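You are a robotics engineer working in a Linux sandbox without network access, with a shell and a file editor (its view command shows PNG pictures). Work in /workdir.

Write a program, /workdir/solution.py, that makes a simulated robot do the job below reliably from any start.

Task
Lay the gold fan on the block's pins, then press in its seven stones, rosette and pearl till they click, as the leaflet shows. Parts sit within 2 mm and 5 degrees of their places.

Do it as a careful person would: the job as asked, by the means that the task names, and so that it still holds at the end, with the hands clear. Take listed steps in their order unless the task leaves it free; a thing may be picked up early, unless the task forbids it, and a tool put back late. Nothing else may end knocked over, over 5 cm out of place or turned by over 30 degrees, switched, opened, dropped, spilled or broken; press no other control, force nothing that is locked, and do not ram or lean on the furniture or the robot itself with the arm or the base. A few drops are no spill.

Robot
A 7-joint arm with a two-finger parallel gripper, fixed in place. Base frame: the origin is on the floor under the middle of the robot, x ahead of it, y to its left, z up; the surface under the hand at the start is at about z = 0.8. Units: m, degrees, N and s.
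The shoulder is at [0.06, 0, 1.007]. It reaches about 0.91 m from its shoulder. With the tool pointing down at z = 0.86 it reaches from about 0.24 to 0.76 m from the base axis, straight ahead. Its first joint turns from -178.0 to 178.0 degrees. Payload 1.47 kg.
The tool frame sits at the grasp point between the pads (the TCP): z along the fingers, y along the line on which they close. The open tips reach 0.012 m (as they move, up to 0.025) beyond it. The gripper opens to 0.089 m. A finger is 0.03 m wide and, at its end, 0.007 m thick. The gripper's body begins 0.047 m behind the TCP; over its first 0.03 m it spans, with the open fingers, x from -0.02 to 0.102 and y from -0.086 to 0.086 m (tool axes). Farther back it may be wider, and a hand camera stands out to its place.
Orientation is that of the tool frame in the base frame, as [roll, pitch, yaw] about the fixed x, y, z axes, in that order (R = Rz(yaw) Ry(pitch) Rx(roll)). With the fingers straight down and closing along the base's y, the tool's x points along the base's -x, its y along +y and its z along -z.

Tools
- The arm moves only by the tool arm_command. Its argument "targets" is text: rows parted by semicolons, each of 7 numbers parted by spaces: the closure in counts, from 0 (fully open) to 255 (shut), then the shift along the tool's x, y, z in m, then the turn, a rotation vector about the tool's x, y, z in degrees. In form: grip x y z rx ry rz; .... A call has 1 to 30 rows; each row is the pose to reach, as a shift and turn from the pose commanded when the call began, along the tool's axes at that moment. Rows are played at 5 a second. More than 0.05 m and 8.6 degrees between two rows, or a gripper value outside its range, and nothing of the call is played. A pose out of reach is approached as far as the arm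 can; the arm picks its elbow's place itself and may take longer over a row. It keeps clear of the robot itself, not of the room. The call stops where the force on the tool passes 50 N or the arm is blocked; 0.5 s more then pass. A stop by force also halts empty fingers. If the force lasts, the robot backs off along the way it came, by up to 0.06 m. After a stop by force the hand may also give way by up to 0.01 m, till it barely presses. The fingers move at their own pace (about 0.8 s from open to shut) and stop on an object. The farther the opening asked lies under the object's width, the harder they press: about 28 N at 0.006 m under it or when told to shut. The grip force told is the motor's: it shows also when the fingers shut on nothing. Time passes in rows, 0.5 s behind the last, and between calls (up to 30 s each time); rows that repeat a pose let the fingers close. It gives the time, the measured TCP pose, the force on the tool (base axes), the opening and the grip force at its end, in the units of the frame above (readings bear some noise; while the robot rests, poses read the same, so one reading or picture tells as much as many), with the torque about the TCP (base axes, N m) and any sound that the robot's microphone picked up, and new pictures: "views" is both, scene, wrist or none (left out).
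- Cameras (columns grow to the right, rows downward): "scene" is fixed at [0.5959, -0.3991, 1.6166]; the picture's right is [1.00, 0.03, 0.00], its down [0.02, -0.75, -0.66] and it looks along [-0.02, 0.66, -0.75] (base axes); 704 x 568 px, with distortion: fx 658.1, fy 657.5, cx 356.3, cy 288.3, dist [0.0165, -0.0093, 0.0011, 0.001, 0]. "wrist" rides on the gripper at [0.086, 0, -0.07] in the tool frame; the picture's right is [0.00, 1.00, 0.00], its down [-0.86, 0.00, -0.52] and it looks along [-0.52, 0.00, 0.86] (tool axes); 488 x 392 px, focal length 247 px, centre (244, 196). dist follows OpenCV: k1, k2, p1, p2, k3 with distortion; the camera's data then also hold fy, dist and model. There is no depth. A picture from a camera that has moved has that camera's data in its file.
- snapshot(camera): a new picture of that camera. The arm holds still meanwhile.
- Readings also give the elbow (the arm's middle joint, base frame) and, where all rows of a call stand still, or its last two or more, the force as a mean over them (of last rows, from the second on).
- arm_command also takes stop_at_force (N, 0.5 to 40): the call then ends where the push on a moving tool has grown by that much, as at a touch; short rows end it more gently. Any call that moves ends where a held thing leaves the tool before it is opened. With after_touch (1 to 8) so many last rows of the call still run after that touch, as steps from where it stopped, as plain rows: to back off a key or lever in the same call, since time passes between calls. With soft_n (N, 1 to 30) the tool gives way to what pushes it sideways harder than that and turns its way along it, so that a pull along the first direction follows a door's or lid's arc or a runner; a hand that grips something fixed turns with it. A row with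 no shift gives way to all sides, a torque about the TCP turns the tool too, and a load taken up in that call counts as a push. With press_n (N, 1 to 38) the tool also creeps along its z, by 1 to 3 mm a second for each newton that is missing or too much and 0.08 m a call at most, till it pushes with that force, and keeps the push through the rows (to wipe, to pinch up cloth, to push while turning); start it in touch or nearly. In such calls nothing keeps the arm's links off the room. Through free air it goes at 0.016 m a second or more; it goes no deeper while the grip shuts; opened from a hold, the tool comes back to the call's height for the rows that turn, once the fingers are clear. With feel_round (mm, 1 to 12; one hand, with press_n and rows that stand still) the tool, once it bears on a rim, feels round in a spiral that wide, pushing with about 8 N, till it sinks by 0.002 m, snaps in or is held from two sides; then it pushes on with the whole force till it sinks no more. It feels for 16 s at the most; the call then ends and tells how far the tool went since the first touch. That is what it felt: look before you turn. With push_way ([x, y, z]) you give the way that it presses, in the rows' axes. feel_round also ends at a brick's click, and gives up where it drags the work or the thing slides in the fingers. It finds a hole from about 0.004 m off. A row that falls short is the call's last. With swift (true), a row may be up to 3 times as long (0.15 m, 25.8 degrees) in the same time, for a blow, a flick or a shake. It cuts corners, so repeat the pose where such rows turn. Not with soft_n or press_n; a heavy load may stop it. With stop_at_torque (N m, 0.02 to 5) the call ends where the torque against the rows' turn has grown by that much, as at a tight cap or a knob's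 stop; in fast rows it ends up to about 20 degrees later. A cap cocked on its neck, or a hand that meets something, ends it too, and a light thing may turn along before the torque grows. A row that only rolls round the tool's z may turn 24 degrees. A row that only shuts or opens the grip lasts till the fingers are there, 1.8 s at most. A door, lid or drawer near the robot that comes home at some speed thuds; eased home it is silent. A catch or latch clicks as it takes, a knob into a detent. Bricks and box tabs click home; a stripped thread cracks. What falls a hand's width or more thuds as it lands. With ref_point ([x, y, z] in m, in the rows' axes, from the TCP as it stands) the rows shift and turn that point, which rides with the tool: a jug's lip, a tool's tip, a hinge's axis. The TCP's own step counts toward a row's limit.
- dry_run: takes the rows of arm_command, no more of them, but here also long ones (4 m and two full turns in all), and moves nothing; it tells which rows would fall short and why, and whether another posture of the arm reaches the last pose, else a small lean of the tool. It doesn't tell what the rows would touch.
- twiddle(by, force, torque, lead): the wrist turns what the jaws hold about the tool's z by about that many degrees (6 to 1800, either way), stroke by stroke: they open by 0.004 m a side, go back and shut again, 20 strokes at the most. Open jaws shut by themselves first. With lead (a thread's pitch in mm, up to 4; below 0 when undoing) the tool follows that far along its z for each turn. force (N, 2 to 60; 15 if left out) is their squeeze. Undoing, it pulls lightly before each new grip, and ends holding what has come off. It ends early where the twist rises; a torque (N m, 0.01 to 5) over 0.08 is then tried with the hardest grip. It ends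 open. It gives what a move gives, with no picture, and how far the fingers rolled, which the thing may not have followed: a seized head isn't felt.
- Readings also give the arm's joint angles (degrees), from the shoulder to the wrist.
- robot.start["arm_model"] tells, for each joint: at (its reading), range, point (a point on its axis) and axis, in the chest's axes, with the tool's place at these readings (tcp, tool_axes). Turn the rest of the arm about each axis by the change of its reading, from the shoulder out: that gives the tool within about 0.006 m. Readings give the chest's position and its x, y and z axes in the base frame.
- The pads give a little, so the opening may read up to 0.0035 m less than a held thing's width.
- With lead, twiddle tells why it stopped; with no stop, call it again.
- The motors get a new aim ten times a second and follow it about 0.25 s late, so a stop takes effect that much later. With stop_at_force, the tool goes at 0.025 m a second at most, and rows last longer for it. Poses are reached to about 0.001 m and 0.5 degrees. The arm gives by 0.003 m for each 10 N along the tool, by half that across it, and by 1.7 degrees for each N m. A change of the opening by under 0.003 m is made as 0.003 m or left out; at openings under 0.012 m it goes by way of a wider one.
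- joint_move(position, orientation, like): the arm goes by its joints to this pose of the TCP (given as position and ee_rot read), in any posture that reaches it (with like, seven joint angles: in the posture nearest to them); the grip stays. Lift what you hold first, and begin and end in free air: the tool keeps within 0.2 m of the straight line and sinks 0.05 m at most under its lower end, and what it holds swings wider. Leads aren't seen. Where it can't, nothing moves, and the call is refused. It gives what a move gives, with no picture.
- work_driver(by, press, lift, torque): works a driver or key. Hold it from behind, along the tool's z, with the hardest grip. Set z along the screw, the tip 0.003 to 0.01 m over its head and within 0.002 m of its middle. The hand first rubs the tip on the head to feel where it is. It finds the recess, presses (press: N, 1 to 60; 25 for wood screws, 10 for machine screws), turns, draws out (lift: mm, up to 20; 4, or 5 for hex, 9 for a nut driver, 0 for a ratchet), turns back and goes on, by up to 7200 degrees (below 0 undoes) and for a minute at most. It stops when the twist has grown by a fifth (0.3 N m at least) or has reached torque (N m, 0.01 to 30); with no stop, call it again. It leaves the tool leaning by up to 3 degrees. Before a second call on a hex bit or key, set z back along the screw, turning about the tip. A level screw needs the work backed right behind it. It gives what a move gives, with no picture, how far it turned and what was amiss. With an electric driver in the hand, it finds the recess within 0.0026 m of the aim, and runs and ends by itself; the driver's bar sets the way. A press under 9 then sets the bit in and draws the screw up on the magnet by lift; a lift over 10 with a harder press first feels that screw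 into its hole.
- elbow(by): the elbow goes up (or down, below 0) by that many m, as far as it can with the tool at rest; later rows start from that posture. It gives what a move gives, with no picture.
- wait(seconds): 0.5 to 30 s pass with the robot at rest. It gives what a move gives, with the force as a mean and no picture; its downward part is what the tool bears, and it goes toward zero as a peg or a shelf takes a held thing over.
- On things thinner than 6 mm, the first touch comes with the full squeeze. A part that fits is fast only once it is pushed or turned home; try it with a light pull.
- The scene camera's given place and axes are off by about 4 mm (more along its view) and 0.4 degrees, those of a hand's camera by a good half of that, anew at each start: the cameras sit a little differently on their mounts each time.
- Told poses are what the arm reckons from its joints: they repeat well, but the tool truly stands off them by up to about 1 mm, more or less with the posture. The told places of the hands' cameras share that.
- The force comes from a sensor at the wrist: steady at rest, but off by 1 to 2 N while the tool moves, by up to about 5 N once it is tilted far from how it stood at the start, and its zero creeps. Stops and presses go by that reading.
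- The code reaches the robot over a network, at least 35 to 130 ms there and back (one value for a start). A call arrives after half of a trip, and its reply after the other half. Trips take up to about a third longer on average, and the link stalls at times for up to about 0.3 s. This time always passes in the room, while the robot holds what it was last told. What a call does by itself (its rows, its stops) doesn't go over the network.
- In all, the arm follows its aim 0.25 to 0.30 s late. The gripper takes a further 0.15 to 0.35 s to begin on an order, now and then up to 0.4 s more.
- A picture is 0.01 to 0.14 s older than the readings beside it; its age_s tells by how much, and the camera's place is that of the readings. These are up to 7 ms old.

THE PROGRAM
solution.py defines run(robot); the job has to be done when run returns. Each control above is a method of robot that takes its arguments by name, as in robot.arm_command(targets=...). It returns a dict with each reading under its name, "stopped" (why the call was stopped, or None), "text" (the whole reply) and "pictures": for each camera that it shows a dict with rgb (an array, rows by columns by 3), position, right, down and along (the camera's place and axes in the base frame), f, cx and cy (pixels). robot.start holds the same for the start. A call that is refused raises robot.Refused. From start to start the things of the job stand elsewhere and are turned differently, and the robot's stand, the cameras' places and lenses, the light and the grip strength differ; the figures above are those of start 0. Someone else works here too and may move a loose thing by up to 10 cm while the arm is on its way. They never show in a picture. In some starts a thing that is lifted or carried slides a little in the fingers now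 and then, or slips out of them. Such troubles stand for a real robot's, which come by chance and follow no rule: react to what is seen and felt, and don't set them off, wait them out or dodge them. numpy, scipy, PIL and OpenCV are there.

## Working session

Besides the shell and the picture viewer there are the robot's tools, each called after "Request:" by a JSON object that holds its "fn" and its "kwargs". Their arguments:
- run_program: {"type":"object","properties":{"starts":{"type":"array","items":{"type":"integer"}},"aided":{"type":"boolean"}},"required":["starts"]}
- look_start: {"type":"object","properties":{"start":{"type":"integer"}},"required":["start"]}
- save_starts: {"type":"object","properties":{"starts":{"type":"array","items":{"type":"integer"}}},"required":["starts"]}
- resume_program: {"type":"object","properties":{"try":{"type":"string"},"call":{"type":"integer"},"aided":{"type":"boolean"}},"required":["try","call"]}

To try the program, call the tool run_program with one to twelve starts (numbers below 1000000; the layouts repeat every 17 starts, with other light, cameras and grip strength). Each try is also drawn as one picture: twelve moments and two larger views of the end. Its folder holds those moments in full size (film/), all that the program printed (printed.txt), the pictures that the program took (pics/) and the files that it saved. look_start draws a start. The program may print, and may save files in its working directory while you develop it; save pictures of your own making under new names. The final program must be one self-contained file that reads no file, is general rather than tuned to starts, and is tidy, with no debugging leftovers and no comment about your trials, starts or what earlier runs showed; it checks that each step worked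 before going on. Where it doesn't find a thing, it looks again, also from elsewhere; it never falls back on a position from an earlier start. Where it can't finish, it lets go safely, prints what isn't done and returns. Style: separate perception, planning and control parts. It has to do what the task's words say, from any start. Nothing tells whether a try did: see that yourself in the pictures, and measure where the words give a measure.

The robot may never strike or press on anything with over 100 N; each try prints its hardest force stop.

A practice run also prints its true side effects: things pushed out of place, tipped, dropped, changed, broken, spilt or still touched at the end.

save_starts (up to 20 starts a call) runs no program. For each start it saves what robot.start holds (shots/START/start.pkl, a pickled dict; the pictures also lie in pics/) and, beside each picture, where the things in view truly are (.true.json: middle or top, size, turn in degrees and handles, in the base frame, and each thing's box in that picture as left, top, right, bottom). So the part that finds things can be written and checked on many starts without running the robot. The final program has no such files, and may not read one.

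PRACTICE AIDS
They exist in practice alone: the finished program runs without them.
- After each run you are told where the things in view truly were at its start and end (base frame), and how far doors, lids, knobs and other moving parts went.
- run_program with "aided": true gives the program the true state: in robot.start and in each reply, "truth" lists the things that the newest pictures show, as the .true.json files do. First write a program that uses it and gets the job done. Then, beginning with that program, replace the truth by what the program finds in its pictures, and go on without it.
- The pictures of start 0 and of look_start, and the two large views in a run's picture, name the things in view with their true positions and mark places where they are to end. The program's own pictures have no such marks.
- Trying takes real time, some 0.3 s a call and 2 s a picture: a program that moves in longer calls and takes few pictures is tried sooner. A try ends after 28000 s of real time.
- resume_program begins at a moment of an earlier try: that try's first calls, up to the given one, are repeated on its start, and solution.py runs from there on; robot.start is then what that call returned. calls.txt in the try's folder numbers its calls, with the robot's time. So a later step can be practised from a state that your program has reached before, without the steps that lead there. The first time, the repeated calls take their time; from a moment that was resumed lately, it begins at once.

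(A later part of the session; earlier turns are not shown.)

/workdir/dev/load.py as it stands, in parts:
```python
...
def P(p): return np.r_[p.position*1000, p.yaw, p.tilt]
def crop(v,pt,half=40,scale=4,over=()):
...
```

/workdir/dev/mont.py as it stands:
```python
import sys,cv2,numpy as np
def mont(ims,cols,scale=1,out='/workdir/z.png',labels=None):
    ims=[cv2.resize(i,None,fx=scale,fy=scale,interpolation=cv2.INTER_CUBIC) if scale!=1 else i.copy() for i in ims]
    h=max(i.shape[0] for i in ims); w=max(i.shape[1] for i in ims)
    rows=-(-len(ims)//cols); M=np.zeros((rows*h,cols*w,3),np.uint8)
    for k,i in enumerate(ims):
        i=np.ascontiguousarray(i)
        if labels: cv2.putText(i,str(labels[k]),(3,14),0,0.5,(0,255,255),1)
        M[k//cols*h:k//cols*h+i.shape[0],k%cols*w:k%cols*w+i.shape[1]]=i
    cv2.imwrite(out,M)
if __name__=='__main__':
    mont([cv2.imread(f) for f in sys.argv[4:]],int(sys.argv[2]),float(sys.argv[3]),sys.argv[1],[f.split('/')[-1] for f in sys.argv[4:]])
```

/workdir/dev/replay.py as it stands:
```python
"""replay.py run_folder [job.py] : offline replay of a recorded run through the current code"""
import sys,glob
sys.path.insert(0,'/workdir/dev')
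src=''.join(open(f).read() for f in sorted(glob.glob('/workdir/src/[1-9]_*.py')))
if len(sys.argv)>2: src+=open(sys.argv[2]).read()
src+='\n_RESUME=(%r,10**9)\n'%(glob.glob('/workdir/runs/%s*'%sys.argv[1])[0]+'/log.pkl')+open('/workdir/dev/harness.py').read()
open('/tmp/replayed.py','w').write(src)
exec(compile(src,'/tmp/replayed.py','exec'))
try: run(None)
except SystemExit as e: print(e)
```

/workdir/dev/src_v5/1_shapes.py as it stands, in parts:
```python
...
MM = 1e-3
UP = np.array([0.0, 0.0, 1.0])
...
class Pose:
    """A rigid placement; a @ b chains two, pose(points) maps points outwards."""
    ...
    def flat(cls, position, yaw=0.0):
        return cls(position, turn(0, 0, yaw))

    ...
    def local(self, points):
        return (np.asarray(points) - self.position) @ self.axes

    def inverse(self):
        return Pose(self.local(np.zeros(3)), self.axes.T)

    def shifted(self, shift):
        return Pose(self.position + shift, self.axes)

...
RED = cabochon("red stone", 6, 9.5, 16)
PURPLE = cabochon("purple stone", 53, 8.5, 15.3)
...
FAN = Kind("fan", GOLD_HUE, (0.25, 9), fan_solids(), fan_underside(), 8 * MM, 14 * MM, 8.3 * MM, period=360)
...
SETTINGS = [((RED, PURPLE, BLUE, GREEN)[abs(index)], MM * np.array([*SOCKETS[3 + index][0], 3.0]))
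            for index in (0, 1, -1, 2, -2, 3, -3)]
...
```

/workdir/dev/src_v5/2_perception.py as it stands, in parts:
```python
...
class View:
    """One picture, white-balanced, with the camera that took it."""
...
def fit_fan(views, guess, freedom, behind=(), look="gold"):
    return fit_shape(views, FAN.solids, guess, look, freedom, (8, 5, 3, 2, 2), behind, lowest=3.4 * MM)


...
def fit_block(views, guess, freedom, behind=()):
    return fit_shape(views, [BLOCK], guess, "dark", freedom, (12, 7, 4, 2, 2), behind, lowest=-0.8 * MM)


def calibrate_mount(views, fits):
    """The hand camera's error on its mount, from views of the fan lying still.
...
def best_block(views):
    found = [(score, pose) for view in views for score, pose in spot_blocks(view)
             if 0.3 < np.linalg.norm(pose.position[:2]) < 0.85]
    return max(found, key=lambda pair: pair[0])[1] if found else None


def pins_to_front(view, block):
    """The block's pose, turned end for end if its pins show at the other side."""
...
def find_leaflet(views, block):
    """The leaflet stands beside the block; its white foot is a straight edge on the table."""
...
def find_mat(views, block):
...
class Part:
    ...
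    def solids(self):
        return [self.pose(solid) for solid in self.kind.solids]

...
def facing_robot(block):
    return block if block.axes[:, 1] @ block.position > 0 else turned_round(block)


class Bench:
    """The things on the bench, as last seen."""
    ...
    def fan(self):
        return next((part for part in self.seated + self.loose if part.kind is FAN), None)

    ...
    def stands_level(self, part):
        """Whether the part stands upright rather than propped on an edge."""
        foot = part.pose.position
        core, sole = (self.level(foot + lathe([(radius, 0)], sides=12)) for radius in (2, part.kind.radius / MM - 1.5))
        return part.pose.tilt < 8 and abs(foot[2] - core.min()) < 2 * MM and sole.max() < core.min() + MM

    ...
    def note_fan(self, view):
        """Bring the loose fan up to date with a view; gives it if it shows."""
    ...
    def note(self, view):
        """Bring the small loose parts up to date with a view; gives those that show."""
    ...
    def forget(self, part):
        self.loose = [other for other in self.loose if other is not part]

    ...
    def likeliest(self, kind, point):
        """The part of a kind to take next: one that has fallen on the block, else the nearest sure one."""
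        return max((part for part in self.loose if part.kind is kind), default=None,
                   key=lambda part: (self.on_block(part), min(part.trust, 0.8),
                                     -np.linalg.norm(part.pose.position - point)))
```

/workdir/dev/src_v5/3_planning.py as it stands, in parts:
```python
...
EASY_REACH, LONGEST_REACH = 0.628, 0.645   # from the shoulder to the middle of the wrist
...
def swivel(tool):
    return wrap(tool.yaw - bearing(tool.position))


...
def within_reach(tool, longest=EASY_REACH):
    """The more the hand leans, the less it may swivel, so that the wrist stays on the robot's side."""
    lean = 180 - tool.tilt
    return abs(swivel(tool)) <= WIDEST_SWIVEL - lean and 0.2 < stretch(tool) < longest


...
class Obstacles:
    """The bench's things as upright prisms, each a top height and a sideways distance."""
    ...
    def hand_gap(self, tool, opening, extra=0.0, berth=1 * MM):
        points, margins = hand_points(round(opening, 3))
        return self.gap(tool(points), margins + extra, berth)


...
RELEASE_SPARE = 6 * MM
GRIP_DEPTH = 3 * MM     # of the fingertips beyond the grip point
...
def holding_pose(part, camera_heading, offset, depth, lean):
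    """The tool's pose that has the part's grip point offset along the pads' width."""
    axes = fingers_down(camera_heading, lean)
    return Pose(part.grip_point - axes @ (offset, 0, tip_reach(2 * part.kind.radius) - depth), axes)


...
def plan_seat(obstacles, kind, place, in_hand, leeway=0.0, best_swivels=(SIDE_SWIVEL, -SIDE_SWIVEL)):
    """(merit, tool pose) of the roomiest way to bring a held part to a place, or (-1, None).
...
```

Request:
{"fn": "run_program", "kwargs": {"starts": [170,171,172,173,174,175,182,183,184,185,186,179]}}

```text
start 170: the program ran to its end; ended at 439 s after 240 calls; force stops 0; side effects: none; picture: runs/034_start170/film.png
truly, at the start (base frame, m): fan setting middle [0.453, 0.337, 0.807], turned 142.0 degrees; green stone middle [0.533, 0.274, 0.807], turned 145.0 degrees; blue stone middle [0.71, 0.008, 0.809], turned 30.0 degrees; purple stone middle [0.526, 0.164, 0.808], turned 24.0 degrees; red stone middle [0.547, 0.24, 0.808], turned 131.0 degrees; purple stone middle [0.668, 0.07, 0.811], turned 106.0 degrees; blue stone middle [0.702, 0.145, 0.81], turned 46.0 degrees; green stone middle [0.734, -0.03, 0.807], turned -108.0 degrees; rosette middle [0.727, 0.081, 0.809], turned 105.0 degrees; pearl middle [0.663, 0.16, 0.81], turned -28.0 degrees
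truly, at the end (base frame, m): fan setting middle [0.544, 0.388, 0.827], turned -45.0 degrees; green stone middle [0.573, 0.347, 0.83], turned -177.0 degrees; blue stone middle [0.525, 0.423, 0.83], turned 20.0 degrees; purple stone middle [0.576, 0.39, 0.831], turned 129.0 degrees; red stone middle [0.564, 0.408, 0.831], turned 169.0 degrees; purple stone middle [0.546, 0.42, 0.831], turned 66.0 degrees; blue stone middle [0.579, 0.368, 0.83], turned 137.0 degrees; green stone middle [0.504, 0.418, 0.83], turned -87.0 degrees; rosette middle [0.527, 0.371, 0.834], turned -134.0 degrees; pearl middle [0.527, 0.371, 0.844], turned -64.0 degrees; leaflet middle [0.83, 0.229, 0.933], turned -45.0 degrees; clamp nut middle [0.276, 0.679, 0.877], turned -45.0 degrees; pouring funnel middle [0.209, 0.636, 0.893], turned -45.0 degrees
truly, parts that move: left low cupboard door turns from 0 (shut) to 108 (open) degrees: 0 at the start, 0 to 0 on the way, 0 at the end; right low cupboard door turns from 0 (shut) to 108 (open) degrees: 0 at the start, 0 to 0 on the way, 0 at the end
Done: the fan lies on its pins and all nine parts are pressed home.

start 171: the program ran to its end; ended at 436 s after 229 calls; force stops 0; side effects: none; picture: runs/034_start171/film.png
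truly, at the start (base frame, m): fan setting middle [0.431, 0.565, 0.807], turned -23.0 degrees; green stone middle [0.695, 0.033, 0.807], turned -55.0 degrees; blue stone middle [0.434, 0.338, 0.807], turned 33.0 degrees; purple stone middle [0.695, 0.22, 0.811], turned -36.0 degrees; red stone middle [0.746, 0.056, 0.808], turned -33.0 degrees; purple stone middle [0.681, 0.269, 0.808], turned 4.0 degrees; blue stone middle [0.527, 0.354, 0.807], turned 8.0 degrees; green stone middle [0.624, 0.294, 0.81], turned 49.0 degrees; rosette middle [0.81, 0.069, 0.806], turned -60.0 degrees; pearl middle [0.607, 0.26, 0.81], turned 68.0 degrees
truly, at the end (base frame, m): fan setting middle [0.544, 0.458, 0.827], turned -45.0 degrees; green stone middle [0.503, 0.488, 0.83], turned -7.0 degrees; blue stone middle [0.524, 0.493, 0.83], turned -19.0 degrees; purple stone middle [0.546, 0.49, 0.831], turned -56.0 degrees; red stone middle [0.564, 0.478, 0.831], turned 71.0 degrees; purple stone middle [0.576, 0.46, 0.831], turned 42.0 degrees; blue stone middle [0.579, 0.439, 0.83], turned 60.0 degrees; green stone middle [0.573, 0.418, 0.83], turned 131.0 degrees; rosette middle [0.527, 0.441, 0.834], turned -13.0 degrees; pearl middle [0.527, 0.441, 0.844], turned 18.0 degrees; leaflet middle [0.83, 0.299, 0.933], turned -45.0 degrees
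truly, parts that move: left low cupboard door turns from 0 (shut) to 108 (open) degrees: 0 at the start, 0 to 0 on the way, 0 at the end; right low cupboard door turns from 0 (shut) to 108 (open) degrees: 0 at the start, 0 to 0 on the way, 0 at the end
Done: the fan lies on its pins and all nine parts are pressed home.

start 172: the program ran to its end; ended at 466 s after 239 calls; force stops 0; side effects: none; picture: runs/034_start172/film.png
truly, at the start (base frame, m): fan setting middle [0.327, 0.51, 0.807], turned 89.0 degrees; green stone middle [0.535, 0.321, 0.81], turned -71.0 degrees; blue stone middle [0.555, 0.352, 0.81], turned 131.0 degrees; purple stone middle [0.683, 0.1, 0.808], turned -78.0 degrees; red stone middle [0.742, 0.094, 0.808], turned 73.0 degrees; purple stone middle [0.539, 0.181, 0.808], turned 141.0 degrees; blue stone middle [0.714, 0.135, 0.807], turned -43.0 degrees; green stone middle [0.444, 0.418, 0.807], turned 149.0 degrees; rosette middle [0.39, 0.369, 0.806], turned 140.0 degrees; pearl middle [0.509, 0.249, 0.807], turned 124.0 degrees
truly, at the end (base frame, m): fan setting middle [0.473, 0.529, 0.827], turned -45.0 degrees; green stone middle [0.432, 0.559, 0.83], turned -86.0 degrees; blue stone middle [0.508, 0.509, 0.83], turned 81.0 degrees; purple stone middle [0.475, 0.561, 0.831], turned 56.0 degrees; red stone middle [0.493, 0.549, 0.831], turned -169.0 degrees; purple stone middle [0.504, 0.531, 0.831], turned -115.0 degrees; blue stone middle [0.453, 0.564, 0.83], turned 118.0 degrees; green stone middle [0.502, 0.488, 0.83], turned 165.0 degrees; rosette middle [0.456, 0.512, 0.834], turned -134.0 degrees; pearl middle [0.456, 0.512, 0.844], turned -159.0 degrees; leaflet middle [0.746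, 0.37, 0.933], turned -47.0 degrees; clamp nut middle [0.205, 0.82, 0.877], turned -45.0 degrees; pouring funnel middle [0.138, 0.777, 0.893], turned -45.0 degrees
truly, parts that move: left low cupboard door turns from 0 (shut) to 108 (open) degrees: 0 at the start, 0 to 0 on the way, 0 at the end; right low cupboard door turns from 0 (shut) to 108 (open) degrees: 0 at the start, 0 to 0 on the way, 0 at the end
Trouble: the fan is not where it was.
Trouble: there is no clear way.
Done: the fan lies on its pins and all nine parts are pressed home.

start 173: the program ran to its end; ended at 401 s after 209 calls; force stops 0; side effects: none; picture: runs/034_start173/film.png
truly, at the start (base frame, m): fan setting middle [0.347, 0.493, 0.807], turned 100.0 degrees; green stone middle [0.45, 0.301, 0.807], turned -149.0 degrees; blue stone middle [0.779, 0.104, 0.807], turned 2.0 degrees; purple stone middle [0.577, 0.268, 0.811], turned 162.0 degrees; red stone middle [0.669, 0.219, 0.811], turned 32.0 degrees; purple stone middle [0.515, 0.367, 0.808], turned 5.0 degrees; blue stone middle [0.485, 0.393, 0.807], turned 127.0 degrees; green stone middle [0.404, 0.398, 0.807], turned -50.0 degrees; rosette middle [0.561, 0.321, 0.809], turned -84.0 degrees; pearl middle [0.542, 0.193, 0.807], turned 116.0 degrees; leaflet middle [0.787, 0.339, 0.933], turned -46.0 degrees
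truly, at the end (base frame, m): fan setting middle [0.509, 0.495, 0.827], turned -45.0 degrees; green stone middle [0.468, 0.524, 0.83], turned -166.0 degrees; blue stone middle [0.489, 0.53, 0.83], turned 149.0 degrees; purple stone middle [0.51, 0.526, 0.831], turned -80.0 degrees; red stone middle [0.528, 0.515, 0.831], turned 149.0 degrees; purple stone middle [0.54, 0.496, 0.831], turned 47.0 degrees; blue stone middle [0.543, 0.475, 0.83], turned 15.0 degrees; green stone middle [0.538, 0.454, 0.83], turned -38.0 degrees; rosette middle [0.491, 0.478, 0.834], turned 16.0 degrees; pearl middle [0.491, 0.478, 0.844], turned -133.0 degrees; leaflet middle [0.787, 0.339, 0.933], turned -46.0 degrees
truly, parts that move: left low cupboard door turns from 0 (shut) to 108 (open) degrees: 0 at the start, 0 to 0 on the way, 0 at the end; right low cupboard door turns from 0 (shut) to 108 (open) degrees: 0 at the start, 0 to 0 on the way, 0 at the end
Done: the fan lies on its pins and all nine parts are pressed home.

start 174: the program ran to its end; ended at 482 s after 262 calls; force stops 0; side effects: none; picture: runs/034_start174/film.png
truly, at the start (base frame, m): fan setting middle [0.354, 0.511, 0.807], turned -51.0 degrees; green stone middle [0.588, 0.361, 0.807], turned -162.0 degrees; blue stone middle [0.493, 0.422, 0.807], turned 131.0 degrees; purple stone middle [0.528, 0.392, 0.811], turned -87.0 degrees; red stone middle [0.414, 0.351, 0.808], turned -105.0 degrees; purple stone middle [0.576, 0.288, 0.811], turned 138.0 degrees; blue stone middle [0.317, 0.411, 0.807], turned 125.0 degrees; green stone middle [0.5, 0.224, 0.807], turned 129.0 degrees; rosette middle [0.554, 0.184, 0.806], turned 93.0 degrees; pearl middle [0.724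, 0.219, 0.807], turned 163.0 degrees; pouring funnel middle [0.138, 0.777, 0.893], turned -45.0 degrees
truly, at the end (base frame, m): fan setting middle [0.473, 0.53, 0.827], turned -45.0 degrees; green stone middle [0.502, 0.489, 0.83], turned -5.0 degrees; blue stone middle [0.508, 0.51, 0.83], turned 158.0 degrees; purple stone middle [0.504, 0.532, 0.831], turned 48.0 degrees; red stone middle [0.493, 0.55, 0.831], turned -24.0 degrees; purple stone middle [0.474, 0.562, 0.831], turned 74.0 degrees; blue stone middle [0.453, 0.565, 0.83], turned 56.0 degrees; green stone middle [0.432, 0.559, 0.83], turned 128.0 degrees; rosette middle [0.456, 0.513, 0.834], turned -158.0 degrees; pearl middle [0.456, 0.513, 0.844], turned -33.0 degrees; leaflet middle [0.759, 0.37, 0.933], turned -45.0 degrees; clamp nut middle [0.205, 0.82, 0.877], turned -45.0 degrees; pouring funnel middle [0.138, 0.777, 0.893], turned -45.0 degrees
truly, parts that move: left low cupboard door turns from 0 (shut) to 108 (open) degrees: 0 at the start, 0 to 0 on the way, 0 at the end; right low cupboard door turns from 0 (shut) to 108 (open) degrees: 0 at the start, 0 to 0 on the way, 0 at the end
Trouble: the arm stopped in row 15: the held thing left the tool.
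Trouble: the rosette is not where it was.
Trouble: there is no room for the hand.
Done: the fan lies on its pins and all nine parts are pressed home.

start 175: the program ran to its end; ended at 450 s after 241 calls; force stops 0; side effects: none; picture: runs/034_start175/film.png
truly, at the start (base frame, m): fan setting middle [0.338, 0.485, 0.807], turned 104.0 degrees; green stone middle [0.583, 0.253, 0.81], turned -117.0 degrees; blue stone middle [0.737, 0.117, 0.81], turned 52.0 degrees; purple stone middle [0.483, 0.41, 0.808], turned 59.0 degrees; red stone middle [0.578, 0.179, 0.808], turned -175.0 degrees; purple stone middle [0.812, 0.103, 0.808], turned -93.0 degrees; blue stone middle [0.447, 0.316, 0.807], turned -40.0 degrees; green stone middle [0.756, 0.027, 0.807], turned 150.0 degrees; rosette middle [0.635, 0.228, 0.809], turned -35.0 degrees; pearl middle [0.75, 0.203, 0.807], turned -165.0 degrees
truly, at the end (base frame, m): fan setting middle [0.544, 0.459, 0.827], turned -45.0 degrees; green stone middle [0.574, 0.418, 0.83], turned -69.0 degrees; blue stone middle [0.524, 0.494, 0.83], turned 34.0 degrees; purple stone middle [0.576, 0.461, 0.831], turned 139.0 degrees; red stone middle [0.564, 0.479, 0.831], turned -81.0 degrees; purple stone middle [0.545, 0.49, 0.831], turned -133.0 degrees; blue stone middle [0.579, 0.439, 0.83], turned 20.0 degrees; green stone middle [0.503, 0.488, 0.83], turned 172.0 degrees; rosette middle [0.527, 0.442, 0.834], turned 46.0 degrees; pearl middle [0.527, 0.442, 0.844], turned -136.0 degrees; leaflet middle [0.83, 0.299, 0.933], turned -45.0 degrees; clamp nut middle [0.276, 0.749, 0.877], turned -45.0 degrees; pouring funnel middle [0.209, 0.706, 0.893], turned -45.0 degrees
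truly, parts that move: left low cupboard door turns from 0 (shut) to 108 (open) degrees: 0 at the start, 0 to 0 on the way, 0 at the end; right low cupboard door turns from 0 (shut) to 108 (open) degrees: 0 at the start, 0 to 0 on the way, 0 at the end
Done: the fan lies on its pins and all nine parts are pressed home.

start 182: the program ran to its end; ended at 2483 s after 971 calls; force stops 0; side effects: none; picture: runs/034_start182/film.png
truly, at the start (base frame, m): fan setting middle [0.266, 0.232, 0.807], turned -174.0 degrees; green stone middle [0.515, -0.001, 0.807], turned 6.0 degrees; blue stone middle [0.341, 0.401, 0.807], turned 40.0 degrees; purple stone middle [0.582, -0.042, 0.808], turned 1.0 degrees; red stone middle [0.53, 0.137, 0.811], turned 93.0 degrees; purple stone middle [0.489, 0.4, 0.808], turned 175.0 degrees; blue stone middle [0.437, 0.076, 0.807], turned -102.0 degrees; green stone middle [0.653, -0.004, 0.807], turned -62.0 degrees; rosette middle [0.71, -0.024, 0.806], turned 132.0 degrees; pearl middle [0.692, 0.018, 0.807], turned -167.0 degrees; leaflet middle [0.719, 0.197, 0.933], turned -44.0 degrees
truly, at the end (base frame, m): fan setting middle [0.438, 0.353, 0.827], turned -45.0 degrees; green stone middle [0.515, -0.001, 0.807], turned 6.0 degrees; blue stone middle [0.341, 0.401, 0.807], turned 40.0 degrees; purple stone middle [0.582, -0.042, 0.808], turned 1.0 degrees; red stone middle [0.457, 0.373, 0.831], turned -163.0 degrees; purple stone middle [0.366, 0.466, 0.808], turned 146.0 degrees; blue stone middle [0.437, 0.076, 0.807], turned -102.0 degrees; green stone middle [0.653, -0.004, 0.807], turned -62.0 degrees; rosette middle [0.71, -0.024, 0.806], turned 132.0 degrees; pearl middle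 [0.692, 0.018, 0.807], turned -167.0 degrees; clamp nut middle [0.17, 0.643, 0.877], turned -45.0 degrees; pouring funnel middle [0.103, 0.6, 0.893], turned -45.0 degrees; mould table middle [-0.039, 0.583, 0.907], turned -45.0 degrees
truly, parts that move: left low cupboard door turns from 0 (shut) to 108 (open) degrees: 0 at the start, 0 to 0 on the way, 0 at the end; right low cupboard door turns from 0 (shut) to 108 (open) degrees: 0 at the start, 0 to 0 on the way, 0 at the end
Trouble: the purple stone could not be taken up well.
Trouble: the purple stone could not be taken up well.
Trouble: the purple stone could not be taken up well.
Trouble: the purple stone could not be taken up well.
Trouble: the purple stone could not be taken up well.
Trouble: the purple stone could not be taken up well.
Trouble: the purple stone could not be taken up well.
Trouble: the purple stone could not be taken up well.
Trouble: the purple stone could not be taken up well.
Trouble: the purple stone could not be taken up well.
Not done: purple stone, purple stone, blue stone, blue stone, green stone, green stone, rosette, pearl.

start 183: the program ran to its end; ended at 442 s after 227 calls; force stops 0; side effects: none; picture: runs/034_start183/film.png
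truly, at the start (base frame, m): fan setting middle [0.341, 0.481, 0.807], turned 173.0 degrees; green stone middle [0.519, 0.316, 0.81], turned -95.0 degrees; blue stone middle [0.408, 0.302, 0.807], turned 157.0 degrees; purple stone middle [0.553, 0.286, 0.811], turned -14.0 degrees; red stone middle [0.698, 0.139, 0.808], turned -112.0 degrees; purple stone middle [0.632, 0.139, 0.808], turned 156.0 degrees; blue stone middle [0.657, 0.223, 0.807], turned 49.0 degrees; green stone middle [0.452, 0.367, 0.81], turned -113.0 degrees; rosette middle [0.522, 0.209, 0.806], turned -122.0 degrees; pearl middle [0.404, 0.36, 0.808], turned 176.0 degrees; pouring funnel middle [0.103, 0.812, 0.893], turned -45.0 degrees
truly, at the end (base frame, m): fan setting middle [0.437, 0.565, 0.827], turned -45.0 degrees; green stone middle [0.397, 0.594, 0.83], turned -105.0 degrees; blue stone middle [0.472, 0.545, 0.83], turned 62.0 degrees; purple stone middle [0.469, 0.566, 0.831], turned 67.0 degrees; red stone middle [0.457, 0.585, 0.831], turned -23.0 degrees; purple stone middle [0.439, 0.596, 0.831], turned -70.0 degrees; blue stone middle [0.417, 0.6, 0.83], turned 38.0 degrees; green stone middle [0.467, 0.524, 0.83], turned -110.0 degrees; rosette middle [0.42, 0.548, 0.834], turned -15.0 degrees; pearl middle [0.42, 0.548, 0.844], turned -92.0 degrees; leaflet middle [0.709, 0.407, 0.933], turned -46.0 degrees; clamp nut middle [0.17, 0.856, 0.877], turned -45.0 degrees
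truly, parts that move: left low cupboard door turns from 0 (shut) to 108 (open) degrees: 0 at the start, 0 to 0 on the way, 0 at the end; right low cupboard door turns from 0 (shut) to 108 (open) degrees: 0 at the start, 0 to 0 on the way, 0 at the end
Done: the fan lies on its pins and all nine parts are pressed home.

start 184: the program ran to its end; ended at 427 s after 226 calls; force stops 0; side effects: none; picture: runs/034_start184/film.png
truly, at the start (base frame, m): fan setting middle [0.285, 0.336, 0.807], turned -155.0 degrees; green stone middle [0.518, 0.123, 0.81], turned -39.0 degrees; blue stone middle [0.744, -0.02, 0.807], turned -77.0 degrees; purple stone middle [0.658, -0.01, 0.808], turned 58.0 degrees; red stone middle [0.484, 0.047, 0.808], turned 89.0 degrees; purple stone middle [0.533, 0.007, 0.808], turned -159.0 degrees; blue stone middle [0.591, 0.042, 0.81], turned 26.0 degrees; green stone middle [0.374, 0.292, 0.807], turned 120.0 degrees; rosette middle [0.471, 0.229, 0.808], turned -1.0 degrees; pearl middle [0.582, -0.053, 0.807], turned -147.0 degrees
truly, at the end (base frame, m): fan setting middle [0.438, 0.353, 0.827], turned -45.0 degrees; green stone middle [0.398, 0.383, 0.83], turned -36.0 degrees; blue stone middle [0.418, 0.388, 0.83], turned -75.0 degrees; purple stone middle [0.44, 0.385, 0.831], turned 25.0 degrees; red stone middle [0.458, 0.373, 0.831], turned -166.0 degrees; purple stone middle [0.47, 0.355, 0.831], turned -37.0 degrees; blue stone middle [0.473, 0.334, 0.83], turned 100.0 degrees; green stone middle [0.468, 0.313, 0.83], turned 146.0 degrees; rosette middle [0.421, 0.336, 0.834], turned 165.0 degrees; pearl middle [0.421, 0.336, 0.844], turned 126.0 degrees; leaflet middle [0.724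, 0.193, 0.933], turned -45.0 degrees; clamp nut middle [0.17, 0.643, 0.877], turned -45.0 degrees; pouring funnel middle [0.103, 0.6, 0.893], turned -45.0 degrees
truly, parts that move: left low cupboard door turns from 0 (shut) to 108 (open) degrees: 0 at the start, 0 to 0 on the way, 0 at the end; right low cupboard door turns from 0 (shut) to 108 (open) degrees: 0 at the start, 0 to 0 on the way, 0 at the end
Done: the fan lies on its pins and all nine parts are pressed home.

start 185: the program ran to its end; ended at 474 s after 236 calls; force stops 0; side effects: none; picture: runs/034_start185/film.png
truly, at the start (base frame, m): fan setting middle [0.282, 0.428, 0.807], turned 126.0 degrees; green stone middle [0.59, 0.097, 0.807], turned 119.0 degrees; blue stone middle [0.365, 0.218, 0.807], turned 75.0 degrees; purple stone middle [0.638, 0.124, 0.808], turned -73.0 degrees; red stone middle [0.42, 0.323, 0.811], turned 58.0 degrees; purple stone middle [0.621, 0.179, 0.808], turned 2.0 degrees; blue stone middle [0.421, 0.174, 0.807], turned -34.0 degrees; green stone middle [0.509, 0.277, 0.81], turned -133.0 degrees; rosette middle [0.353, 0.338, 0.806], turned 57.0 degrees; pearl middle [0.469, 0.268, 0.81], turned 172.0 degrees; leaflet middle [0.639, 0.351, 0.933], turned -46.0 degrees
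truly, at the end (base frame, m): fan setting middle [0.367, 0.494, 0.827], turned -45.0 degrees; green stone middle [0.326, 0.523, 0.83], turned 127.0 degrees; blue stone middle [0.402, 0.474, 0.83], turned -6.0 degrees; purple stone middle [0.398, 0.496, 0.831], turned -32.0 degrees; red stone middle [0.386, 0.514, 0.831], turned 175.0 degrees; purple stone middle [0.368, 0.526, 0.831], turned -121.0 degrees; blue stone middle [0.347, 0.529, 0.83], turned -67.0 degrees; green stone middle [0.396, 0.453, 0.83], turned -74.0 degrees; rosette middle [0.35, 0.477, 0.834], turned -135.0 degrees; pearl middle [0.35, 0.477, 0.844], turned -70.0 degrees; leaflet middle [0.639, 0.351, 0.933], turned -46.0 degrees; clamp nut middle [0.099, 0.785, 0.877], turned -45.0 degrees; pouring funnel middle [0.032, 0.742, 0.893], turned -45.0 degrees
truly, parts that move: left low cupboard door turns from 0 (shut) to 108 (open) degrees: 0 at the start, 0 to 0 on the way, 0 at the end; right low cupboard door turns from 0 (shut) to 108 (open) degrees: 0 at the start, 0 to 0 on the way, 0 at the end
Trouble: the fingers closed to 0 mm instead of on the purple stone.
Trouble: the purple stone is not where it was.
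Done: the fan lies on its pins and all nine parts are pressed home.

start 186: the program ran to its end; ended at 462 s after 259 calls; force stops 0; side effects: none; picture: runs/034_start186/film.png
truly, at the start (base frame, m): fan setting middle [0.232, 0.404, 0.807], turned -17.0 degrees; green stone middle [0.48, 0.181, 0.81], turned 117.0 degrees; blue stone middle [0.433, 0.12, 0.809], turned -7.0 degrees; purple stone middle [0.62, 0.012, 0.808], turned -7.0 degrees; red stone middle [0.618, 0.072, 0.808], turned -57.0 degrees; purple stone middle [0.375, 0.294, 0.808], turned 18.0 degrees; blue stone middle [0.527, 0.08, 0.81], turned 142.0 degrees; green stone middle [0.468, 0.253, 0.81], turned -137.0 degrees; rosette middle [0.427, 0.201, 0.809], turned -117.0 degrees; pearl middle [0.426, 0.264, 0.81], turned 83.0 degrees; pouring funnel middle [0.032, 0.671, 0.893], turned -45.0 degrees; clamp nut middle [0.099, 0.714, 0.877], turned -45.0 degrees; mould table middle [-0.109, 0.654, 0.907], turned -45.0 degrees
truly, at the end (base frame, m): fan setting middle [0.367, 0.423, 0.827], turned -45.0 degrees; green stone middle [0.326, 0.452, 0.83], turned 142.0 degrees; blue stone middle [0.402, 0.403, 0.83], turned 56.0 degrees; purple stone middle [0.368, 0.455, 0.831], turned -46.0 degrees; red stone middle [0.386, 0.443, 0.831], turned 78.0 degrees; purple stone middle [0.398, 0.425, 0.831], turned 75.0 degrees; blue stone middle [0.347, 0.458, 0.83], turned 123.0 degrees; green stone middle [0.396, 0.382, 0.83], turned -50.0 degrees; rosette middle [0.35, 0.406, 0.834], turned -13.0 degrees; pearl middle [0.35, 0.406, 0.844], turned -148.0 degrees; leaflet middle [0.653, 0.264, 0.933], turned -45.0 degrees; clamp nut middle [0.099, 0.714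, 0.877], turned -45.0 degrees; pouring funnel middle [0.032, 0.671, 0.893], turned -45.0 degrees
truly, parts that move: left low cupboard door turns from 0 (shut) to 108 (open) degrees: 0 at the start, 0 to 0 on the way, 0 at the end; right low cupboard door turns from 0 (shut) to 108 (open) degrees: 0 at the start, 0 to 0 on the way, 0 at the end
Trouble: the arm stopped in row 2: the held thing left the tool.
Done: the fan lies on its pins and all nine parts are pressed home.

start 179: the program ran to its end; ended at 426 s after 227 calls; force stops 0; side effects: none; picture: runs/034_start179/film.png
truly, at the start (base frame, m): fan setting middle [0.328, 0.338, 0.807], turned -47.0 degrees; green stone middle [0.624, 0.062, 0.807], turned 25.0 degrees; blue stone middle [0.353, 0.521, 0.807], turned -99.0 degrees; purple stone middle [0.592, 0.116, 0.811], turned -35.0 degrees; red stone middle [0.283, 0.275, 0.807], turned -20.0 degrees; purple stone middle [0.55, 0.175, 0.811], turned -58.0 degrees; blue stone middle [0.662, 0.03, 0.807], turned -62.0 degrees; green stone middle [0.432, 0.34, 0.807], turned 36.0 degrees; rosette middle [0.534, 0.248, 0.809], turned -39.0 degrees; pearl middle [0.643, 0.17, 0.807], turned 71.0 degrees; leaflet middle [0.724, 0.264, 0.933], turned -45.0 degrees
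truly, at the end (base frame, m): fan setting middle [0.437, 0.424, 0.827], turned -45.0 degrees; green stone middle [0.396, 0.453, 0.83], turned 39.0 degrees; blue stone middle [0.417, 0.459, 0.83], turned -172.0 degrees; purple stone middle [0.439, 0.455, 0.831], turned -80.0 degrees; red stone middle [0.457, 0.443, 0.831], turned 48.0 degrees; purple stone middle [0.469, 0.425, 0.831], turned 48.0 degrees; blue stone middle [0.472, 0.404, 0.83], turned 38.0 degrees; green stone middle [0.466, 0.383, 0.83], turned 50.0 degrees; rosette middle [0.42, 0.407, 0.834], turned 165.0 degrees; pearl middle [0.42, 0.407, 0.844], turned -57.0 degrees; leaflet middle [0.724, 0.264, 0.933], turned -45.0 degrees; clamp nut middle [0.17, 0.714, 0.877], turned -45.0 degrees; pouring funnel middle [0.103, 0.671, 0.893], turned -45.0 degrees
truly, parts that move: left low cupboard door turns from 0 (shut) to 108 (open) degrees: 0 at the start, 0 to 0 on the way, 0 at the end; right low cupboard door turns from 0 (shut) to 108 (open) degrees: 0 at the start, 0 to 0 on the way, 0 at the end
Done: the fan lies on its pins and all nine parts are pressed home.
```

```bash
cd /workdir && ls runs/034_start182/pics | grep png | head -40 | tr '\n' ' '; cat runs/034_start182/pics/003_wrist.json | head -c 600
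```

```text
000_scene.png 000_wrist.png 003_wrist.png 006_wrist.png 008_wrist.png 011_wrist.png 013_wrist.png 016_wrist.png 019_wrist.png 023_wrist.png 025_wrist.png 030_wrist.png 035_wrist.png 041_wrist.png 045_wrist.png 047_wrist.png 052_wrist.png 059_wrist.png 069_wrist.png 072_wrist.png 077_wrist.png 089_wrist.png 092_wrist.png 097_wrist.png 1003_wrist.png 1012_wrist.png 1014_wrist.png 1018_wrist.png 1027_wrist.png 1029_wrist.png 1033_wrist.png 108_wrist.png 110_wrist.png 115_wrist.png 126_wrist.png 128_wrist.png 133_wrist.png 143_wrist.png 146_wrist.png 150_wrist.png {"position": [0.2432, 0.4388, 1.0992], "right": [0.7056, 0.7086, -0.0052], "down": [0.608, -0.6016, 0.5181], "along": [0.3639, -0.3688, -0.8553], "f": 247.3, "cx": 244.0, "cy": 196.0, "age_s": 0.084}
```

View /workdir/runs/034_start182/film.png

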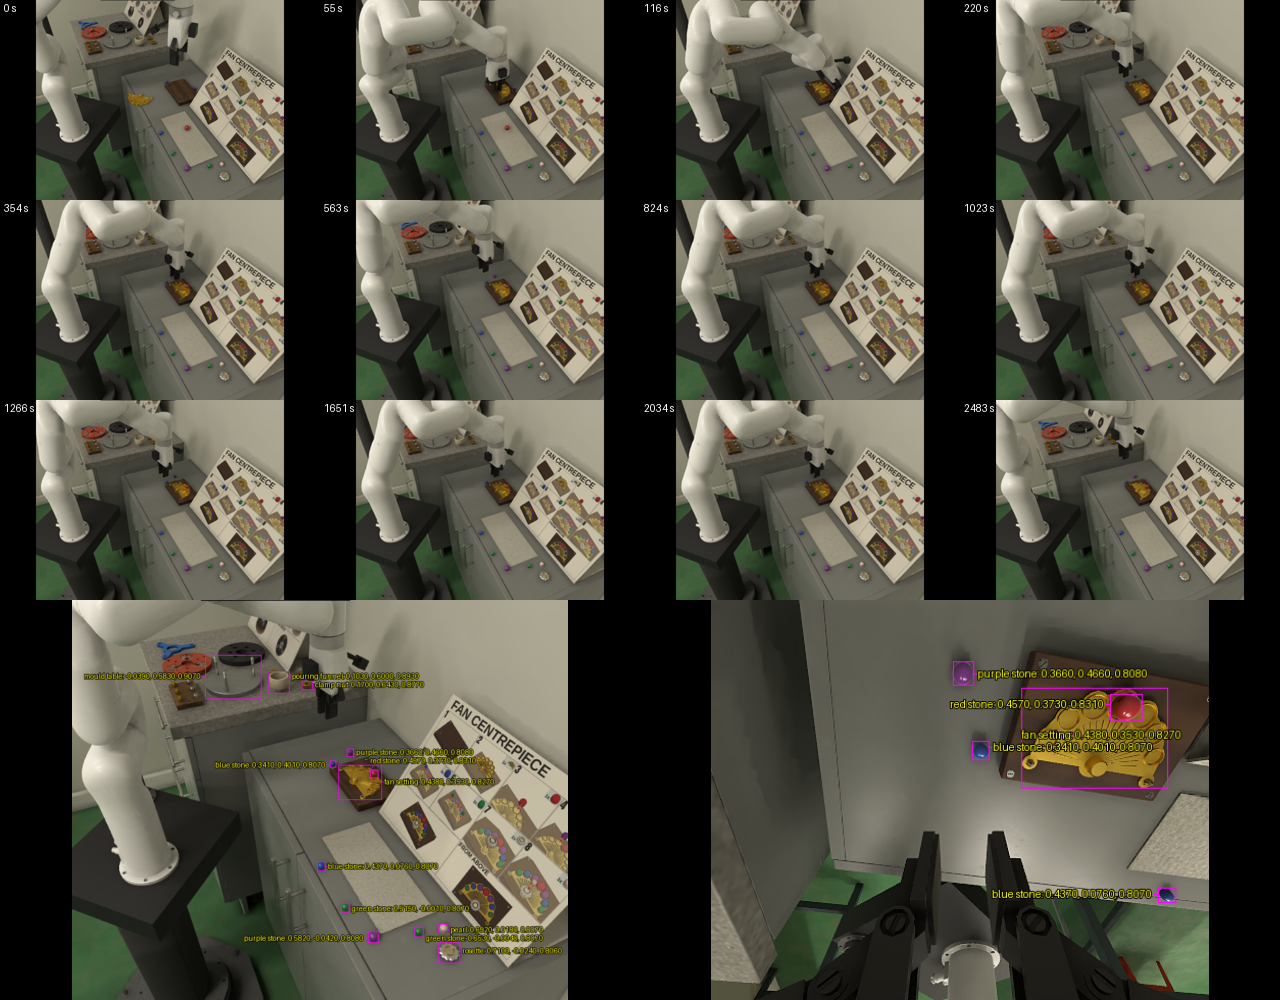

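```bash
cd /workdir && export OMP_NUM_THREADS=1 && cat > dev/t14.py <<'E'
exec(open('/workdir/dev/load.py').read())
import os
R='/workdir/runs/034_start182/pics/'
def view(n,op=.089,m=Pose()):
    j=json.load(open(R+'%03d_wrist.json'%n)); im=cv2.imread(R+'%03d_wrist.png'%n); j['rgb']=im[...,::-1]
    v=View(j,op,m); v.bgr=im; return v
views=[view(n) for n in (6,8,11)] if 0 else None
for n in (3,6,8,11,13,16,19,23,25,30,35,41,45,47,52,59,69,72,77,89,92,97): print(n,P(view(n).tool).round(0),end='; ')
print()
views=[view(n) for n in (3,6,8)]
b=Bench(fit_block(views,best_block(views),(10,10,0,0,0,3)).pose)
b.leaflet=find_leaflet(views,b.frame); any(b.note_fan(v) for v in views)
vs=[view(n) for n in (11,13,16)]; fits=[]
for v in vs: b.note_fan(v); fits.append(fit_fan([v],b.fan.pose,(5,5,3,1,1,3)))
m,pose,dis=calibrate_mount(vs,fits); b.fan.pose=pose; print('mount',m.position*1000,dis)
views=[view(n,m=m) for n in (3,6,8)]
b.leaflet,b.mat=find_leaflet(views,b.frame),find_mat(views,b.frame)
v=view(19,m=m); fit=fit_block([v],best_block([v]) or b.block,(5,5,0,0,0,2),b.fan.solids()); b.block,b.frame=pins_to_front(v,fit.pose),facing_robot(fit.pose)
print('block',P(b.block),'leaflet',P(b.leaflet),b.frame.local(b.leaflet.position)*1000)
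def show(t): print(t,[(p.kind.name[:3],round(float(p.trust),2),(b.block.local(p.pose.position)*1000).round(0).tolist()) for p in b.loose if abs(b.block.local(p.pose.position)[0])<.14])
for v in views: b.note(v)
show('survey')
b.forget(b.fan); b.seated.append(Part(FAN,b.block))
for n in (45,47): b.note(view(n,.031,m)); show(n)
b.forget(b.likeliest(RED,b.block.position)); b.seated.append(Part(RED,b.block@Pose(SETTINGS[0][1])))
for n,op in ((69,.029),(72,.029),(89,.029),(92,.029),(108,.029),(110,.029),(126,.029),(128,.029)): b.note(view(n,op,m)); show(n)
place=b.block@Pose(SETTINGS[1][1])
p=b.likeliest(PURPLE,np.array([.37,.46,.8])); print(P(p.pose),b.stands_level(p))
ob=Obstacles(b,without=p)
for off in (0,5,-5,8,-8,10,-10,12,-12):
    print(off,[round(plan_seat(ob,PURPLE,place,holding_pose(p,0,off*MM,GRIP_DEPTH,lean).inverse()@p.pose,.7*MM)[0]*1000,1) for lean in (0,4,8,12)])
E
python3 dev/t14.py
```

```text
3 [ 304.  378. 1028.  135.  180.]; 6 [ 446.  236. 1028.  135.  180.]; 8 [ 585.   68. 1028.  122.  179.]; 11 [291. 214. 897. 148. 180.]; 13 [253. 213. 899.  48. 180.]; 16 [249. 249. 899. -52. 180.]; 19 [439. 369. 920. -45. 180.]; 23 [241. 229. 898.   6. 180.]; 25 [264. 257. 856.   6. 180.]; 30 [264. 257. 830.   6. 180.]; 35 [422. 336. 865. 135. 180.]; 41 [420. 336. 899. 135. 179.]; 45 [461. 129. 872.   6. 180.]; 47 [530. 136. 858.   6. 180.]; 52 [531. 136. 834.   6. 180.]; 59 [458. 373. 869. 111. 180.]; 69 [439. 354. 869.  42. 180.]; 72 [491. 401. 855.  42. 154.]; 77 [492. 401. 831.  42. 154.]; 89 [324. 407. 869.  54. 180.]; 92 [367. 464. 851.  54. 180.]; 97 [367. 464. 827.  54. 180.]; 
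mount [-1.25 -1.92  0.67] 0.00018152358951320152
block [421.15 336.65 820.   -45.42   0.  ] leaflet [654.48 129.25 800.   -43.94   0.  ] [311.49  20.6  -20.  ]
survey [('fan', 1.0, [-54.0, -168.0, -20.0]), ('pur', 1.5, [2.0, 96.0, -20.0]), ('blu', 0.59, [-102.0, -11.0, -20.0])]
45 [('pur', 1.5, [2.0, 96.0, -20.0]), ('blu', 0.59, [-102.0, -11.0, -20.0])]
47 [('pur', 1.5, [2.0, 96.0, -20.0]), ('blu', 0.59, [-102.0, -11.0, -20.0])]
69 [('pur', 2.0, [4.0, 92.0, -20.0]), ('blu', 1.37, [-103.0, -12.0, -20.0]), ('ros', 0.66, [47.0, 27.0, 4.0])]
72 [('pur', 2.0, [4.0, 92.0, -20.0]), ('blu', 1.37, [-103.0, -12.0, -20.0]), ('ros', 0.66, [47.0, 27.0, 4.0])]
89 [('pur', 2.0, [4.0, 92.0, -20.0]), ('blu', 2.0, [-101.0, -12.0, -20.0]), ('ros', 0.66, [47.0, 27.0, 4.0]), ('pur', 0.76, [-129.0, 51.0, -20.0])]
92 [('pur', 2.0, [4.0, 92.0, -20.0]), ('blu', 2.0, [-101.0, -12.0, -20.0]), ('ros', 0.66, [47.0, 27.0, 4.0]), ('pur', 1.62, [-129.0, 51.0, -20.0])]
108 [('pur', 2.0, [4.0, 92.0, -20.0]), ('blu', 2.0, [-101.0, -11.0, -20.0]), ('ros', 0.66, [47.0, 27.0, 4.0]), ('pur', 2.0, [-129.0, 51.0, -20.0])]
110 [('pur', 2.0, [4.0, 92.0, -20.0]), ('blu', 2.0, [-101.0, -11.0, -20.0]), ('ros', 0.66, [47.0, 27.0, 4.0]), ('pur', 2.0, [-130.0, 51.0, -20.0])]
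126 [('pur', 2.0, [4.0, 92.0, -20.0]), ('blu', 2.0, [-102.0, -12.0, -20.0]), ('ros', 0.66, [47.0, 27.0, 4.0]), ('pur', 2.0, [-130.0, 51.0, -20.0])]
128 [('pur', 2.0, [4.0, 92.0, -20.0]), ('blu', 2.0, [-102.0, -12.0, -20.0]), ('ros', 0.66, [47.0, 27.0, 4.0]), ('pur', 2.0, [-130.0, 51.0, -20.0])]
[366.5  465.14 800.     0.     0.  ] True
0 [-1000.0, -1000.0, -1000.0, -1000.0]
5 [-1000.0, -1000.0, -1000.0, -1000.0]
-5 [-1000.0, -1000.0, -1000.0, -1000.0]
8 [-1000.0, -1000.0, -1000.0, -1000.0]
-8 [-1000.0, -1000.0, -1000.0, -1000.0]
10 [-1000.0, -1000.0, -1000.0, -1000.0]
-10 [-1000.0, -1000.0, -1000.0, -1000.0]
12 [-1000.0, -1000.0, -1000.0, -1000.0]
-12 [-1000.0, -1000.0, -1000.0, -1000.0]
```

```bash
cd /workdir && export OMP_NUM_THREADS=1 && cat >> dev/t14.py <<'E'
v=view(69,.029,m); ph=b.block((.047,.027,.004)); 
cv2.imwrite('/workdir/z.png',np.hstack([cv2.resize(v.bgr,(398,320)),crop(v,ph+UP*.011,40,4)]))
E
python3 dev/t14.py >/dev/null; cat > /tmp/j.py <<'E'
_ps=plan_seat
def plan_seat(ob,kind,place,in_hand,leeway=0.0,*a):
    r=_ps(ob,kind,place,in_hand,leeway,*a)
    if not leeway and r[1] is None:
        print('NOSEAT',kind.name,in_hand.position*1000,in_hand.tilt,[(p.kind.name,p.trust,ob.bench.block.local(p.pose.position)*1000) for p in ob.bench.loose])
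        for ang in range(0,360,6):
            t=place@Pose.flat((0,0,0),ang)@in_hand.inverse()
            if within_reach(t.shifted(UP*.02),LONGEST_REACH): print(ang,round(swivel(t)),[round(ob.hand_gap(t,2*kind.radius+s)*1000,1) for s in (0,RELEASE_SPARE)],end='; ')
        raise SystemExit
    return r
E
python3 dev/replay.py 033_start70 /tmp/j.py | tail -4 | cut -c1-700
```

```text
[209] pearl 2 [508.08 250.05 800.     0.     0.  ] 0.77 90 level 800.0
[209] grasp [511.06 251.77 829.29  30.   176.  ] 26.0 True [-5.    0.   22.29]
NOSEAT pearl [-5.48 -0.   28.19] 176.14508206065346 []
0 -67 [np.float64(-11.2), np.float64(-8.2)]; 6 -61 [np.float64(-11.3), np.float64(-8.3)]; 12 -55 [np.float64(-11.3), np.float64(-8.3)]; 18 -49 [np.float64(-11.3), np.float64(-8.3)]; 24 -43 [np.float64(-11.3), np.float64(-8.3)]; 30 -37 [np.float64(-11.2), np.float64(-8.2)]; 36 -31 [np.float64(-11.2), np.float64(-8.2)]; 42 -25 [np.float64(-11.1), np.float64(-8.1)]; 48 -19 [np.float64(-11.1), np.float64(-8.1)]; 54 -13 [np.float64(-11.0), np.float64(-8.0)]; 60 -7 [np.float64(-10.9), np.float64(-7.9)]; 66 -1 [np.float64(-10.7), np.float64(-7.8)]; 72 5 [np.float64(-10.6), np.float64(-7.6)]; 78 10 [np.float64(-10.5), np.float64(-7.5)]; 84 16 [np.float64(-10.4), np.float64(-7.4)]; 90 22 [np.float64(
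```

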